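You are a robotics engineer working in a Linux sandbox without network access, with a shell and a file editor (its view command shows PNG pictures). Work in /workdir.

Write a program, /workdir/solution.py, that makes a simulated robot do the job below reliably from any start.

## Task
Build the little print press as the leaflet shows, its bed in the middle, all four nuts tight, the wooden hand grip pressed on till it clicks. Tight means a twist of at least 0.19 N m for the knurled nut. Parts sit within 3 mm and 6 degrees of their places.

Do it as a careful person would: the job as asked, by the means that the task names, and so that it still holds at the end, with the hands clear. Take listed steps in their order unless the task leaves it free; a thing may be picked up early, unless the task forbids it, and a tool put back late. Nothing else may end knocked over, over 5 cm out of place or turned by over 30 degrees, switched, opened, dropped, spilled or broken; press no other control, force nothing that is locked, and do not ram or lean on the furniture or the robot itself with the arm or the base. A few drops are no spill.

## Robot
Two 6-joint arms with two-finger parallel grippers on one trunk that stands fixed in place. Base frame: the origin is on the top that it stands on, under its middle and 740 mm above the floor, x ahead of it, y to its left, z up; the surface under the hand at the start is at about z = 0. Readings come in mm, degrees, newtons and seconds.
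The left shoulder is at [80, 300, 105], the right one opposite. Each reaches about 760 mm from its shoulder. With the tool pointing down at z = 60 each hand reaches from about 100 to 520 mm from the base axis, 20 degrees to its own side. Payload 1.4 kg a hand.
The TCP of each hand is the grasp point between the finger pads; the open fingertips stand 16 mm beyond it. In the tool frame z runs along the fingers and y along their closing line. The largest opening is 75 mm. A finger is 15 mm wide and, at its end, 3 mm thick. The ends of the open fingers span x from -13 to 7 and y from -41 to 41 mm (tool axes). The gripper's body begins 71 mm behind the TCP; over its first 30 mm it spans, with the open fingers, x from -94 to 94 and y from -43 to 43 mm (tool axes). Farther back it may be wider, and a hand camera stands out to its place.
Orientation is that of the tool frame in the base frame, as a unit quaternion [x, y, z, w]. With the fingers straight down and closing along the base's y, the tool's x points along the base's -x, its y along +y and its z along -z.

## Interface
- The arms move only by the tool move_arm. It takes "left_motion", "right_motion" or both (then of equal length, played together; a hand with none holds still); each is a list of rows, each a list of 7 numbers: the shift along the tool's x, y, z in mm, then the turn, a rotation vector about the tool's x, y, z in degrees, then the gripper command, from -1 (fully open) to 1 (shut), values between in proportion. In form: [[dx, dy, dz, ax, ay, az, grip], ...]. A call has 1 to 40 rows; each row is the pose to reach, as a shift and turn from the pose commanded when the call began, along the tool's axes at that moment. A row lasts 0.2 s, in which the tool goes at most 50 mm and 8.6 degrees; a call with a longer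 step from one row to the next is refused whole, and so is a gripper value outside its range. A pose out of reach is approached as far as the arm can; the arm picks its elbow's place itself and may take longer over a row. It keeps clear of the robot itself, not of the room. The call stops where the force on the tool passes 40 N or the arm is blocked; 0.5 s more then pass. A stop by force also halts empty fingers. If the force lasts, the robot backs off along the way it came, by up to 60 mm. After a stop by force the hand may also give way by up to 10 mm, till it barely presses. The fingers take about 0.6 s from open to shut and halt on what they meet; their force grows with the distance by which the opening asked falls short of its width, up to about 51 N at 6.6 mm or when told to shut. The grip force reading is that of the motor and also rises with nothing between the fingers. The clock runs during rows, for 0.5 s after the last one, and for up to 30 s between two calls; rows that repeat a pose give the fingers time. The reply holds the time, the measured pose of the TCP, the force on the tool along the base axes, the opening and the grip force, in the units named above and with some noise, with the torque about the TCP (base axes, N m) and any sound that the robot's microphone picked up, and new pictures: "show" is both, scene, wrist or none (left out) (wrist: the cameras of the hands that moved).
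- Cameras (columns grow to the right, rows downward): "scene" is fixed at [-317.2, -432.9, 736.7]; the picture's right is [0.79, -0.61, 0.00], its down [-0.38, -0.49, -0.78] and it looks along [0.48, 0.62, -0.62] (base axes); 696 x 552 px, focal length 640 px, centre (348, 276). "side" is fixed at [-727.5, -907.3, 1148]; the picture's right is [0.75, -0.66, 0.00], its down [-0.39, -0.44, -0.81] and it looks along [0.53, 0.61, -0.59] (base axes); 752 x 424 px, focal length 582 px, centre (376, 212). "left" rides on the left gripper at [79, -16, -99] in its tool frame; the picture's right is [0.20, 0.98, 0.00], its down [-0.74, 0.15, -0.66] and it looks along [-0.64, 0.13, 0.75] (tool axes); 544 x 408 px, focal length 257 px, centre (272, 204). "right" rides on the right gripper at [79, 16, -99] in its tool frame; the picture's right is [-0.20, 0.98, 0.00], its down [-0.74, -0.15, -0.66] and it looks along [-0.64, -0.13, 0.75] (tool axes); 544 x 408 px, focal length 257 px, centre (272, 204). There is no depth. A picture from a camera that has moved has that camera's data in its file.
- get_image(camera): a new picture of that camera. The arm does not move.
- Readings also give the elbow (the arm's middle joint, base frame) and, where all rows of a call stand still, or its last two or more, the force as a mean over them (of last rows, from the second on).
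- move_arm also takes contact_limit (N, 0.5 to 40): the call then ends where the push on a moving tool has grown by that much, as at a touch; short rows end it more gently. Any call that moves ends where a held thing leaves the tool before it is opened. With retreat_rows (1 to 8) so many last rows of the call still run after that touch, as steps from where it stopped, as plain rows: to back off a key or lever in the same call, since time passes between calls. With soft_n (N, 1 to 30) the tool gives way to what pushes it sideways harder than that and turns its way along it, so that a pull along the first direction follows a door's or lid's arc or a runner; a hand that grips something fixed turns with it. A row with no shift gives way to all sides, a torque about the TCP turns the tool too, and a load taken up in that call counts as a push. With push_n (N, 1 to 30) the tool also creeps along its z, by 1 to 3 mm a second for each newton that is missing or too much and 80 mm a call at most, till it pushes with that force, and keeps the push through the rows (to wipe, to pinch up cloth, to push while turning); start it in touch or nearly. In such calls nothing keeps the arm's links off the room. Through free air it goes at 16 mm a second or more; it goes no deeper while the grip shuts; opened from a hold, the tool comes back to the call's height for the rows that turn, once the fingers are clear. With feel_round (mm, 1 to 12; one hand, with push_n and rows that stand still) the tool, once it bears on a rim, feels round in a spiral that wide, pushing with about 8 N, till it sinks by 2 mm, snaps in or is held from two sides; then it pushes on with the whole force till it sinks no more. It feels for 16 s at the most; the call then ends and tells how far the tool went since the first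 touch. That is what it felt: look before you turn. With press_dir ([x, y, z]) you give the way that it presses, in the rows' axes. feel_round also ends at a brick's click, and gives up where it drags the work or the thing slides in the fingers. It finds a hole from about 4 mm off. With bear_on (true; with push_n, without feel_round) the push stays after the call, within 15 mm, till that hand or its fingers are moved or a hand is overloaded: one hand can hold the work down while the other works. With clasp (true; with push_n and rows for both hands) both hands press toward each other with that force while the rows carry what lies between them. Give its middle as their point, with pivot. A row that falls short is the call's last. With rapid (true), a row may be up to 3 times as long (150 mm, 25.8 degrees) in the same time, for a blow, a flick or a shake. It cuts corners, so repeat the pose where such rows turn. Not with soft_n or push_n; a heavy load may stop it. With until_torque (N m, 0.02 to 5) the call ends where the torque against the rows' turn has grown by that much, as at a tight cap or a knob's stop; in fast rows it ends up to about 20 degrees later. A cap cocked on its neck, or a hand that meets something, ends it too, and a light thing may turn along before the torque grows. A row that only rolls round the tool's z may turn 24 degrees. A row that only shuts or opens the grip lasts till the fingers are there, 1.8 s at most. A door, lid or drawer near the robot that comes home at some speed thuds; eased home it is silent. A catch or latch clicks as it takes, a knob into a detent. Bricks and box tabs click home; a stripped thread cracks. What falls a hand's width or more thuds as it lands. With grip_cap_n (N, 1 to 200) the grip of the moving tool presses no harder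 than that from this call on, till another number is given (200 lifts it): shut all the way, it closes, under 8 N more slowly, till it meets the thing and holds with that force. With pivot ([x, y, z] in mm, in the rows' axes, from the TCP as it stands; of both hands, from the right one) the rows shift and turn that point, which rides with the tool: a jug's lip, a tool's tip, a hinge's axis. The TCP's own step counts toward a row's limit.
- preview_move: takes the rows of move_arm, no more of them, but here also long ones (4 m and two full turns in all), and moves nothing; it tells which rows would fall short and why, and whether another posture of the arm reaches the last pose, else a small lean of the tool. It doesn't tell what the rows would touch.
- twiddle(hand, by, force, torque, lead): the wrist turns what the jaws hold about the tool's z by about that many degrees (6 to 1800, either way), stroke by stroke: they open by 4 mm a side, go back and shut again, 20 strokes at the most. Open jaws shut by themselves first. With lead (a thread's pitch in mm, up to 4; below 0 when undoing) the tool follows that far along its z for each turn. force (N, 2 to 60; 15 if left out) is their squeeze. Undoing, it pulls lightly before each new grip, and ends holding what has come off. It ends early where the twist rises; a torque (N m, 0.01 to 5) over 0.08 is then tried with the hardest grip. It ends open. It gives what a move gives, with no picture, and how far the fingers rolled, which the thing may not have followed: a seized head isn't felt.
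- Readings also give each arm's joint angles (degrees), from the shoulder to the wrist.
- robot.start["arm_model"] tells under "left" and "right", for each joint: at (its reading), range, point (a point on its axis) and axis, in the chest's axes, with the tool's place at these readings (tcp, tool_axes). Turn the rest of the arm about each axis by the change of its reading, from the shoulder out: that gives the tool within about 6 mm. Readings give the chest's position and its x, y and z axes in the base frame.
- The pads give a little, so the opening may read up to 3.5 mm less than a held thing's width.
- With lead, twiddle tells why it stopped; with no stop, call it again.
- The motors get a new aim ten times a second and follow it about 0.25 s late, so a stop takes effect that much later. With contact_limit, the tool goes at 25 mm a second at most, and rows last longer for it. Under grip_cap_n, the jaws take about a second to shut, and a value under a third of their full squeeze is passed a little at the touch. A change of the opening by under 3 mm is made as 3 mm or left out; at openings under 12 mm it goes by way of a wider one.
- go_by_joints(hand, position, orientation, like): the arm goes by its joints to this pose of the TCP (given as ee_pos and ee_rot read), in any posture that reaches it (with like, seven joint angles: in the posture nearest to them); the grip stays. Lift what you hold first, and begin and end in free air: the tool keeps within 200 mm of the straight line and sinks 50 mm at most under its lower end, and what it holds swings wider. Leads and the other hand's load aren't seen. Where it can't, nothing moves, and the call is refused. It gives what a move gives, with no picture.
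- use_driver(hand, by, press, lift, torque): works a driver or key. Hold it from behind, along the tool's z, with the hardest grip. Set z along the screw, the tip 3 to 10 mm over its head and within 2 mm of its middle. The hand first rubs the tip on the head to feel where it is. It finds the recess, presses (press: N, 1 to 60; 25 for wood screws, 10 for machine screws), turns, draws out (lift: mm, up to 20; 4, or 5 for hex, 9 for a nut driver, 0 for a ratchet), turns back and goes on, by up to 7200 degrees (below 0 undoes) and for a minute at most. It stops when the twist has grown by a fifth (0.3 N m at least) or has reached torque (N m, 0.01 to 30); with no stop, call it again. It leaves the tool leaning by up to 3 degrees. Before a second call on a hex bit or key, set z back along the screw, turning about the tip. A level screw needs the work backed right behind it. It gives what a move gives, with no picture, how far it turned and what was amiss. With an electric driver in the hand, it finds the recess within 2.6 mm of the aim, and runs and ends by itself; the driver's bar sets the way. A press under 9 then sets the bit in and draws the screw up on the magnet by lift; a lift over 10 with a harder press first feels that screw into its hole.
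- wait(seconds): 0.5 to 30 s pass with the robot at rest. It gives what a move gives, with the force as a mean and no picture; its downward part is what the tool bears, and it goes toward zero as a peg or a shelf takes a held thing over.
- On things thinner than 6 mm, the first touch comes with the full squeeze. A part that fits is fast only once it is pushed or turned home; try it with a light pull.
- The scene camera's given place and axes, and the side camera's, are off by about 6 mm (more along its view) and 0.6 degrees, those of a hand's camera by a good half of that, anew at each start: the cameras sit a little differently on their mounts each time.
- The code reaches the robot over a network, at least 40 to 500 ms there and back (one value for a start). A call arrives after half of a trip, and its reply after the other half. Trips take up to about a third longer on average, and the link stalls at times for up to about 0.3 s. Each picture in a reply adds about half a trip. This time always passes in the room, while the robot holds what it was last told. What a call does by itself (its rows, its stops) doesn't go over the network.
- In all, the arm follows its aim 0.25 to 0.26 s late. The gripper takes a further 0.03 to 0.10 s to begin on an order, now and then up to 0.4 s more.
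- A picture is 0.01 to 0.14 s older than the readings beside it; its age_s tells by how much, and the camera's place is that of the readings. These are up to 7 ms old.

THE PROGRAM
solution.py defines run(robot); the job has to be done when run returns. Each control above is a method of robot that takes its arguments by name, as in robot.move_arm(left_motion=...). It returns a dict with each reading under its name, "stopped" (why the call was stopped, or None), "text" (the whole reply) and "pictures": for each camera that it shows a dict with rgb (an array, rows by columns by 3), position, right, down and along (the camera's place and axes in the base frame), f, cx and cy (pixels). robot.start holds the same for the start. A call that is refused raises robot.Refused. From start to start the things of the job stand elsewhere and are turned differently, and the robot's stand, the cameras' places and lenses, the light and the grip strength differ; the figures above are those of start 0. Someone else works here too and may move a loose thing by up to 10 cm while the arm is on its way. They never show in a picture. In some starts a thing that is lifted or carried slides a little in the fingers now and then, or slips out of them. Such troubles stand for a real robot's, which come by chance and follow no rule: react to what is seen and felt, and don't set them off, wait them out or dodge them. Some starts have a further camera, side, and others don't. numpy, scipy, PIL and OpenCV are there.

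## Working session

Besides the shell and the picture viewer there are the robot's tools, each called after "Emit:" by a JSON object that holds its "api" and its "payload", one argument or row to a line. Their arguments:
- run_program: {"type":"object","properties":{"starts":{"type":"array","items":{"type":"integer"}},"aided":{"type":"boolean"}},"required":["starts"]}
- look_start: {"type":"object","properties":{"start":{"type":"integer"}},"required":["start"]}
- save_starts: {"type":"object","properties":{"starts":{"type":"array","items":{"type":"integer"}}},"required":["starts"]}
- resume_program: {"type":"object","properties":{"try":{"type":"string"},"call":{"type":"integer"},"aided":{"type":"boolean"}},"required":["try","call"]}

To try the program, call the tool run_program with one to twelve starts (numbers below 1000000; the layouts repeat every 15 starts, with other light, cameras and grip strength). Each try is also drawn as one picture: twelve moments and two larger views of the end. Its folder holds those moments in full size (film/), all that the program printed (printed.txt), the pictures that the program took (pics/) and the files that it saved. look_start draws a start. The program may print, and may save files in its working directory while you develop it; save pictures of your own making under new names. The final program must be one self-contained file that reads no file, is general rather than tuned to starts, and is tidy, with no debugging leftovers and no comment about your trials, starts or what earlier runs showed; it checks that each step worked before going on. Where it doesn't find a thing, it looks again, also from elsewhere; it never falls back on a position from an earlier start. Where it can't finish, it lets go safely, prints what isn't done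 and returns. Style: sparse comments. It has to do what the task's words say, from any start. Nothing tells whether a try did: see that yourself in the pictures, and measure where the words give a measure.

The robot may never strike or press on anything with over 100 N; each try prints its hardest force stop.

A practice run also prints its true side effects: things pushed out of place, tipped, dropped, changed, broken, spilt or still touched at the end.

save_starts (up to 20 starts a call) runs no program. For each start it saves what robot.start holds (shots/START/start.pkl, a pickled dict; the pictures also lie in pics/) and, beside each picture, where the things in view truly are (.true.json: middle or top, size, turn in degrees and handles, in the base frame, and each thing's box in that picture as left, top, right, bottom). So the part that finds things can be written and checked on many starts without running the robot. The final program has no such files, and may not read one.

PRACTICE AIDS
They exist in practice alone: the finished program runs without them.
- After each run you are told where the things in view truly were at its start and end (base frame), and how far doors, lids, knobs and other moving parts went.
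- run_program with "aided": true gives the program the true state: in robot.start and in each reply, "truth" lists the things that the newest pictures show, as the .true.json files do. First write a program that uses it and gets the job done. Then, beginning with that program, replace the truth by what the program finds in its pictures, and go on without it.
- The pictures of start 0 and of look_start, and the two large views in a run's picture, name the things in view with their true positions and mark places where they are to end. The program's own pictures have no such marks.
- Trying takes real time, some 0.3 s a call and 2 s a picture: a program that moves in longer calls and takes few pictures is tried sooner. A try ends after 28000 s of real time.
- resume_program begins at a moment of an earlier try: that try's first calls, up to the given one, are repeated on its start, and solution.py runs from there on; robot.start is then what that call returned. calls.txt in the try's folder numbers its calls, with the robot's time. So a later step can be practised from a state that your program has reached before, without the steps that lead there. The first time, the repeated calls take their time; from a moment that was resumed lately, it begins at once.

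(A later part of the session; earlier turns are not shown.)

View /workdir/v/b.png

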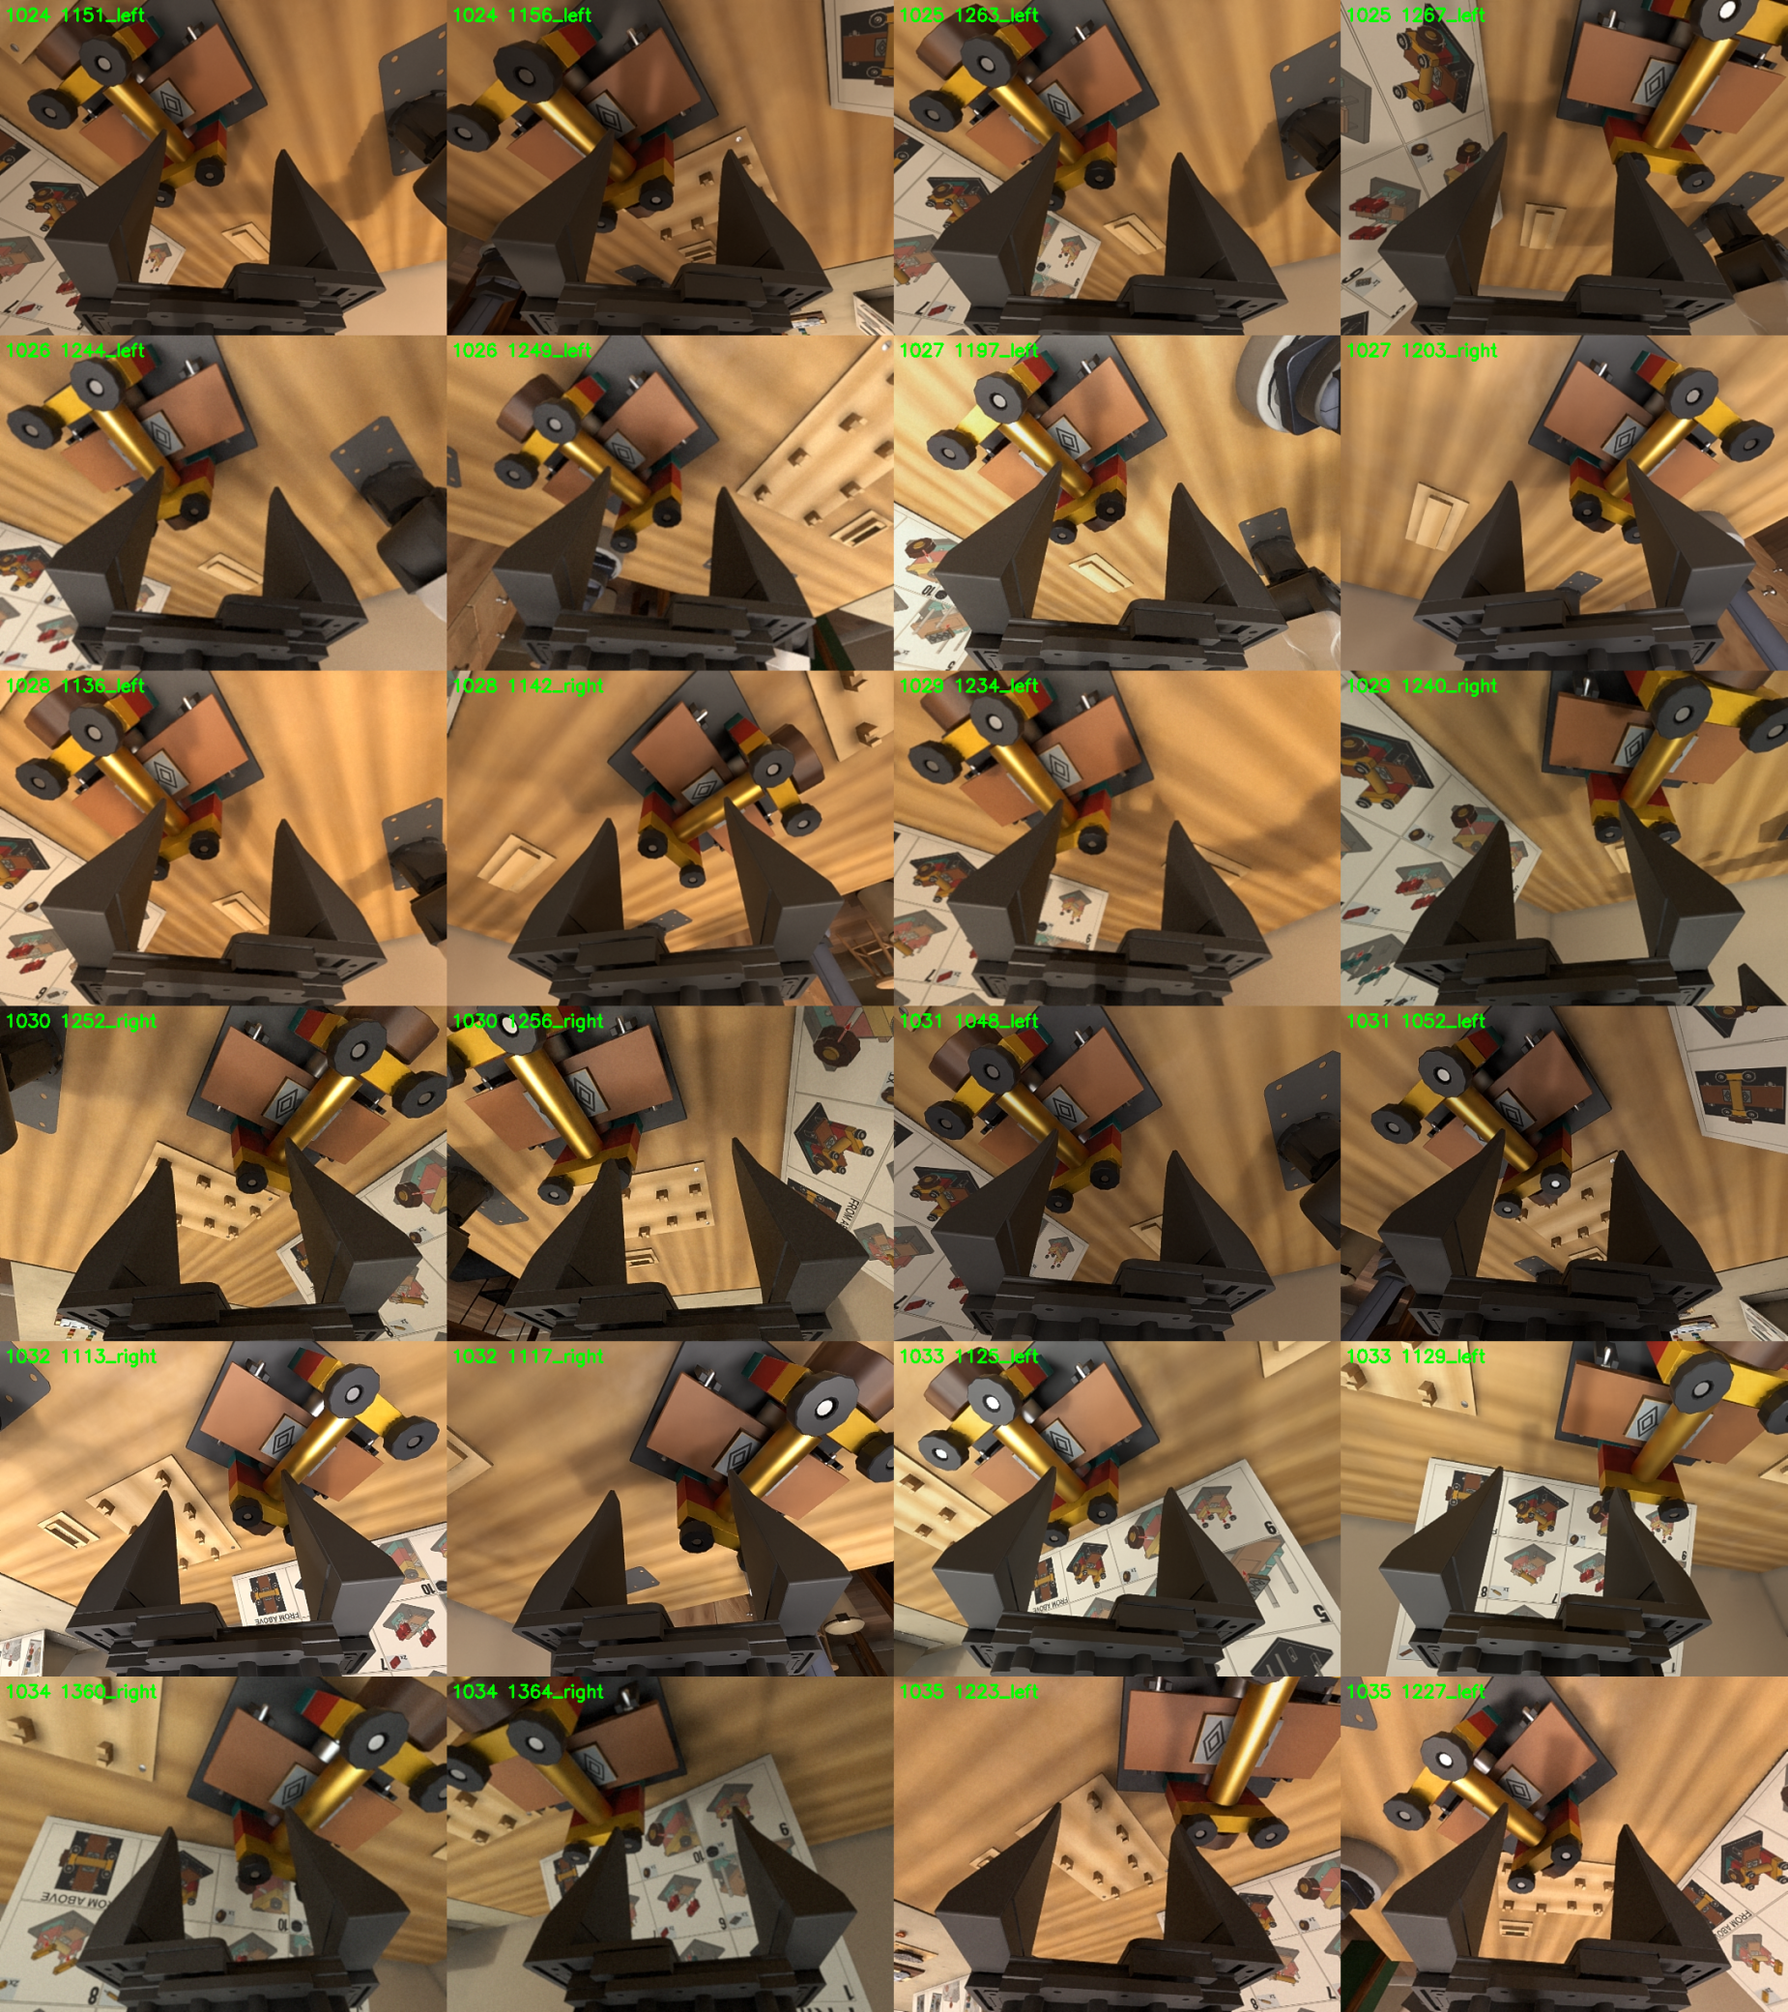

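```bash
cd /workdir && cmp solution.py runs/053_start1035/solution.py && echo same; grep -n -i "click" solution.py; grep -n "TIGHT\|until_torque" solution.py; grep -n "print(" solution.py; echo; grep -n "#" solution.py | head -60; grep -n -i "truth\|debug\|imwrite\|pickle\|trial\|earlier run" solution.py; python -m pyflakes solution.py 2>&1 | head
```

```text
same
972:        self.clicked, self.failed = False, []
983:        self.clicked |= bool(re.search("heard.*(snap|click)", reply["text"]))
2281:            if any(arm.clicked for arm in scene.arms):
2287:        raise Trouble("the hand grip does not click home")
228:THREAD, LEAD, TIGHT = 7.5, 1.25, 0.42
2251:            return sum(twists[-2:]) / 2 >= TIGHT or sum(twists[-6:]) / 6 >= 0.8 * TIGHT
2254:            angle += np.clip((TIGHT - twists[-1]) / 0.03, 2.5, 6 + len(twists))
1903:                print(f"Trouble: {trouble}.")
2077:                    print(f"Trouble: {trouble}.")
2169:            print(f"Trouble: {trouble}.")
2381:                print(f"Trouble: {trouble}.")
2414:            print(f"Trouble: {trouble}.")
2415:    print("Not done: " + ", ".join(job.undone()) if job.undone() else "The press is built.")

13:# ---------------------------------------------------------------- geometry (mm, 4x4 poses)
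225:# ---------------------------------------------------------------- the kit
327:                # A heavy roller is taken by its end only where nothing else will do.
352:            # A plate can only be turned past its edge if it is let go a little above the table.
396:# How short of their seats these are let go, and how much more is allowed.
416:# Paints that can be taken for each other.
420:# ---------------------------------------------------------------- pictures
426:# How much a pixel looks like each paint, from log(R/G), log(B/G) and log(G) less those of the table.
611:        # One that has strayed onto a neighbour is mostly hidden by it.
635:            # Shading makes rods look thinner or thicker: that is the seventh unknown.
640:                # The samples of one edge share part of their error.
711:# ---------------------------------------------------------------- the arms' build
717:# The four middle joints with the hand drawn up, and drawn in.
719:# A finger's cross-sections: z, front x, back x, thickness.
722:# The balls by which the robot itself reckons a finger.
724:# Balls round the arm: the joint that carries each, its centre and its radius.
895:        # The gap to its own body is known well, so it needs less to spare.
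905:        # Near its ends a way may be as tight as they are, but overlap only what they overlap.
933:        # Else grow a tree of ways from each end till the two meet.
950:# ---------------------------------------------------------------- moving an arm
960:# What is unknown of an arm: joint offsets, give under weight, passing errors (degrees), the camera's seat.
1052:            # Part of what the arm fell short by will last: allow for it in the next move.
1106:# ---------------------------------------------------------------- knowing where things are
1269:        # A weak fit of a loose thing may be a false one: ask more of it, and leave room to take its step back.
1319:        # On the press, one part's outline is much like another's: the paint has to match too.
1356:        # Beyond the things the table may end at a wall.
1361:                # The steel roller is hard to tell from the wood that it mirrors: check the next cradle for it.
1504:        # From afar, what lies right beside its like is the same one seen again.
1551:# ---------------------------------------------------------------- choosing grips and views
1832:# ---------------------------------------------------------------- the job
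1841:    # -- getting about
1874:    # -- looking
1959:    # -- picking up and putting down
1969:            # From afar, the ways in which it may lie are hard to tell apart.
2006:            # A small part shows its distance only from close by, but then better than the arm's readings do.
2107:    # -- fitting
2130:        # One camera judges least well along its line of sight: later tries go mostly that way.
2150:                # A part that is well within its guides slides the last bit by itself.
2257:        # Let the wrist unwind before the fingers open.
2318:        # The bed lags behind the soft arm: allow for that as the last slide has shown.
2341:    # -- the order of things
2396:            # The nuts are gone over a second time, since one may ease as its neighbour is tightened.
python3.13: No module named pyflakes
```

```bash
cd /workdir && sed -n 2300,2415p solution.py
```

```text
        for arm, q in bed_views(scene):
            arm.opening = OPEN
            self.travel(arm, q)
            view = scene.look(arm)
            self.find_base(arm, view)
            if self.follow(arm, view, BED, 2.5, 12):
                offsets.append(bed.local[1, 3])
                scene.of(LINO)[0].local = self.target(LINO, LINO.seats[0])
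        if not offsets or np.ptp(offsets) > 3:
            raise Trouble("the bed cannot be made out")
        return np.mean(offsets)

    def centre_bed(self):
        """Check that the bed is in the middle, and slide it there by one end if it is not."""
        scene, bed, off = self.scene, self.scene.of(BED)[0], self.bed_offset()
        self.centred = abs(off) < min(2.0, 1.2 + 0.25 * len(self.slides))
        if self.centred:
            return
        # The bed lags behind the soft arm: allow for that as the last slide has shown.
        if self.slides:
            self.lag = np.clip(self.lag + 0.7 * off * np.sign(self.slides[-1]), 0, 4)
        reaches = [on_table(arm, BED_ENDS, bed.at, scene.room(arm, [bed], parked=True), opening=63) for arm in scene.arms]
        move = best_move([(reach, reach) for reach in reaches])
        if move is None:
            raise Trouble("no way to the bed's ends")
        arm, way = move.source.arm, scene.base.at[:3, 1]
        arm.opening = OPEN
        self.travel(arm, joints(arm.foot, bed.at @ move.take @ move.grip @ shift(z=-STANDOFF)))
        self.find_base(arm, scene.look(arm))
        self.grasp(move.source, bed, move.take @ move.grip)
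        self.slides.append(off)
        goal = arm.at[:3, 3] @ way - off - self.lag * np.sign(off)
        for _ in range(5):
            left = goal - arm.at[:3, 3] @ way
            if abs(left) > 0.4:
                arm.play([shift(*left * way) @ arm.sent], 2, free=False, contact_limit=8)
        arm.fingers(move.source.opening)
        arm.line(arm.at @ shift(z=-STANDOFF))
        for thing in (bed, scene.of(LINO)[0]):
            thing.local = shift(y=-off) @ thing.local

    # -- the order of things

    def advance(self, kind):
        """Do the next thing that brings a part of this kind nearer to its seat."""
        scene = self.scene

        def waiting():
            return [thing for thing in scene.of(kind) if thing.sure and not thing.done]

        self.explore(lambda: waiting() and scene.base and scene.base.sure, 12)
        if not (waiting() and scene.base and scene.base.sure):
            scene.fallen.add(kind)
            self.survey.start_over()
            raise Trouble(f"no {BASE.name if waiting() else kind.name} found")
        placed = sorted((thing for thing in waiting() if thing.parent), key=lambda thing: thing.guided)[:1]
        if placed and placed[0].guided and self.finish(placed[0]):
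            return
        if kind is BRASS and len(self.seats[kind]) > 1 and not placed:
            self.seats[kind] = axle_sides(scene)
        seats = [seat for seat in self.seats[kind] if not any(thing.done and thing.seat is seat for thing in scene.of(kind))]
        upright = [thing for thing in placed or waiting() if thing.kind is kind]
        choices = [upright] * bool(upright) + [[thing] for thing in placed or waiting() if thing.kind is not kind]
        for things, pinch in itertools.product(choices, range(4)):
            goals = seat_goals(scene, things, seats, pinch) if things is upright else turn_goals(scene, things[0], things[0].kind)
            move = plan(scene, things, goals, pinch)
            if move:
                return self.carry_out(move)
        for thing in waiting():
            thing.sure = False
        self.survey.start_over()
        raise Trouble(f"no way to take the {kind.name} to its place")

    def persist(self, step, enough, troubles):
        """Repeat a step till it is done, clearing up after each trouble."""
        for _ in range(5 * troubles):
            if enough():
                return True
            try:
                step()
            except Trouble as trouble:
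                print(f"Trouble: {trouble}.")
                for arm in self.scene.arms:
                    if arm.load:
                        self.empty(arm)
                troubles -= 1
                if not troubles:
                    break
        return enough()

    def done(self, kind):
        return sum(thing.done for thing in self.scene.of(kind)) == kind.count

    def build(self):
        """Follow the leaflet, as far as the steps work out."""
        for kind in PARTS:
            # The nuts are gone over a second time, since one may ease as its neighbour is tightened.
            for _ in range(2 if kind is NUT else 1):
                for thing in self.scene.of(kind):
                    thing.done = False
                if not self.persist(lambda: self.advance(kind), lambda: self.done(kind), 7 + 2 * kind.count):
                    return
        self.persist(self.centre_bed, lambda: self.centred, 4)

    def undone(self):
        return [kind.name for kind in PARTS if not self.done(kind)] + ["bed in the middle"] * (not self.centred)


def run(robot):
    job = Job(robot)
    for step in (job.start, job.build, *(functools.partial(job.park, arm) for arm in job.scene.arms)):
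        try:
            step()
        except Trouble as trouble:
            print(f"Trouble: {trouble}.")
    print("Not done: " + ", ".join(job.undone()) if job.undone() else "The press is built.")
```

```bash
cd /workdir && grep -n -B6 -A2 "has slipped" solution.py; cat runs/053*/printed.txt | sort | uniq -c; cmp solution.py final.py && echo final in place
```

```text
1082-
1083-    def holds(self, kind):
1084-        return -5 < self.gap - kind.width < 4
1085-
1086-    def check_hold(self):
1087-        if self.load and not (self.holds(self.load.kind) if self.load.sure else self.gap > 3):
1088:            raise Slip(f"the {self.load.kind.name} has slipped")
1089-
1090-    def rest(self):
     12 The press is built.
      1 Trouble: no way to take the lino block to its place.
      1 Trouble: no way to take the white guide roller to its place.
      1 Trouble: the hand grip cannot be made out in the hand.
      1 Trouble: the lino block is not where it was.
      1 Trouble: the nut is not where it was.
      3 Trouble: the short bearing block has slipped.
      2 Trouble: the tall bearing block has slipped.
      1 Trouble: the white guide roller is not where it was.
      1 Trouble: the yoke has slipped.
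      1 Trouble: the yoke is not where it was.
final in place
```

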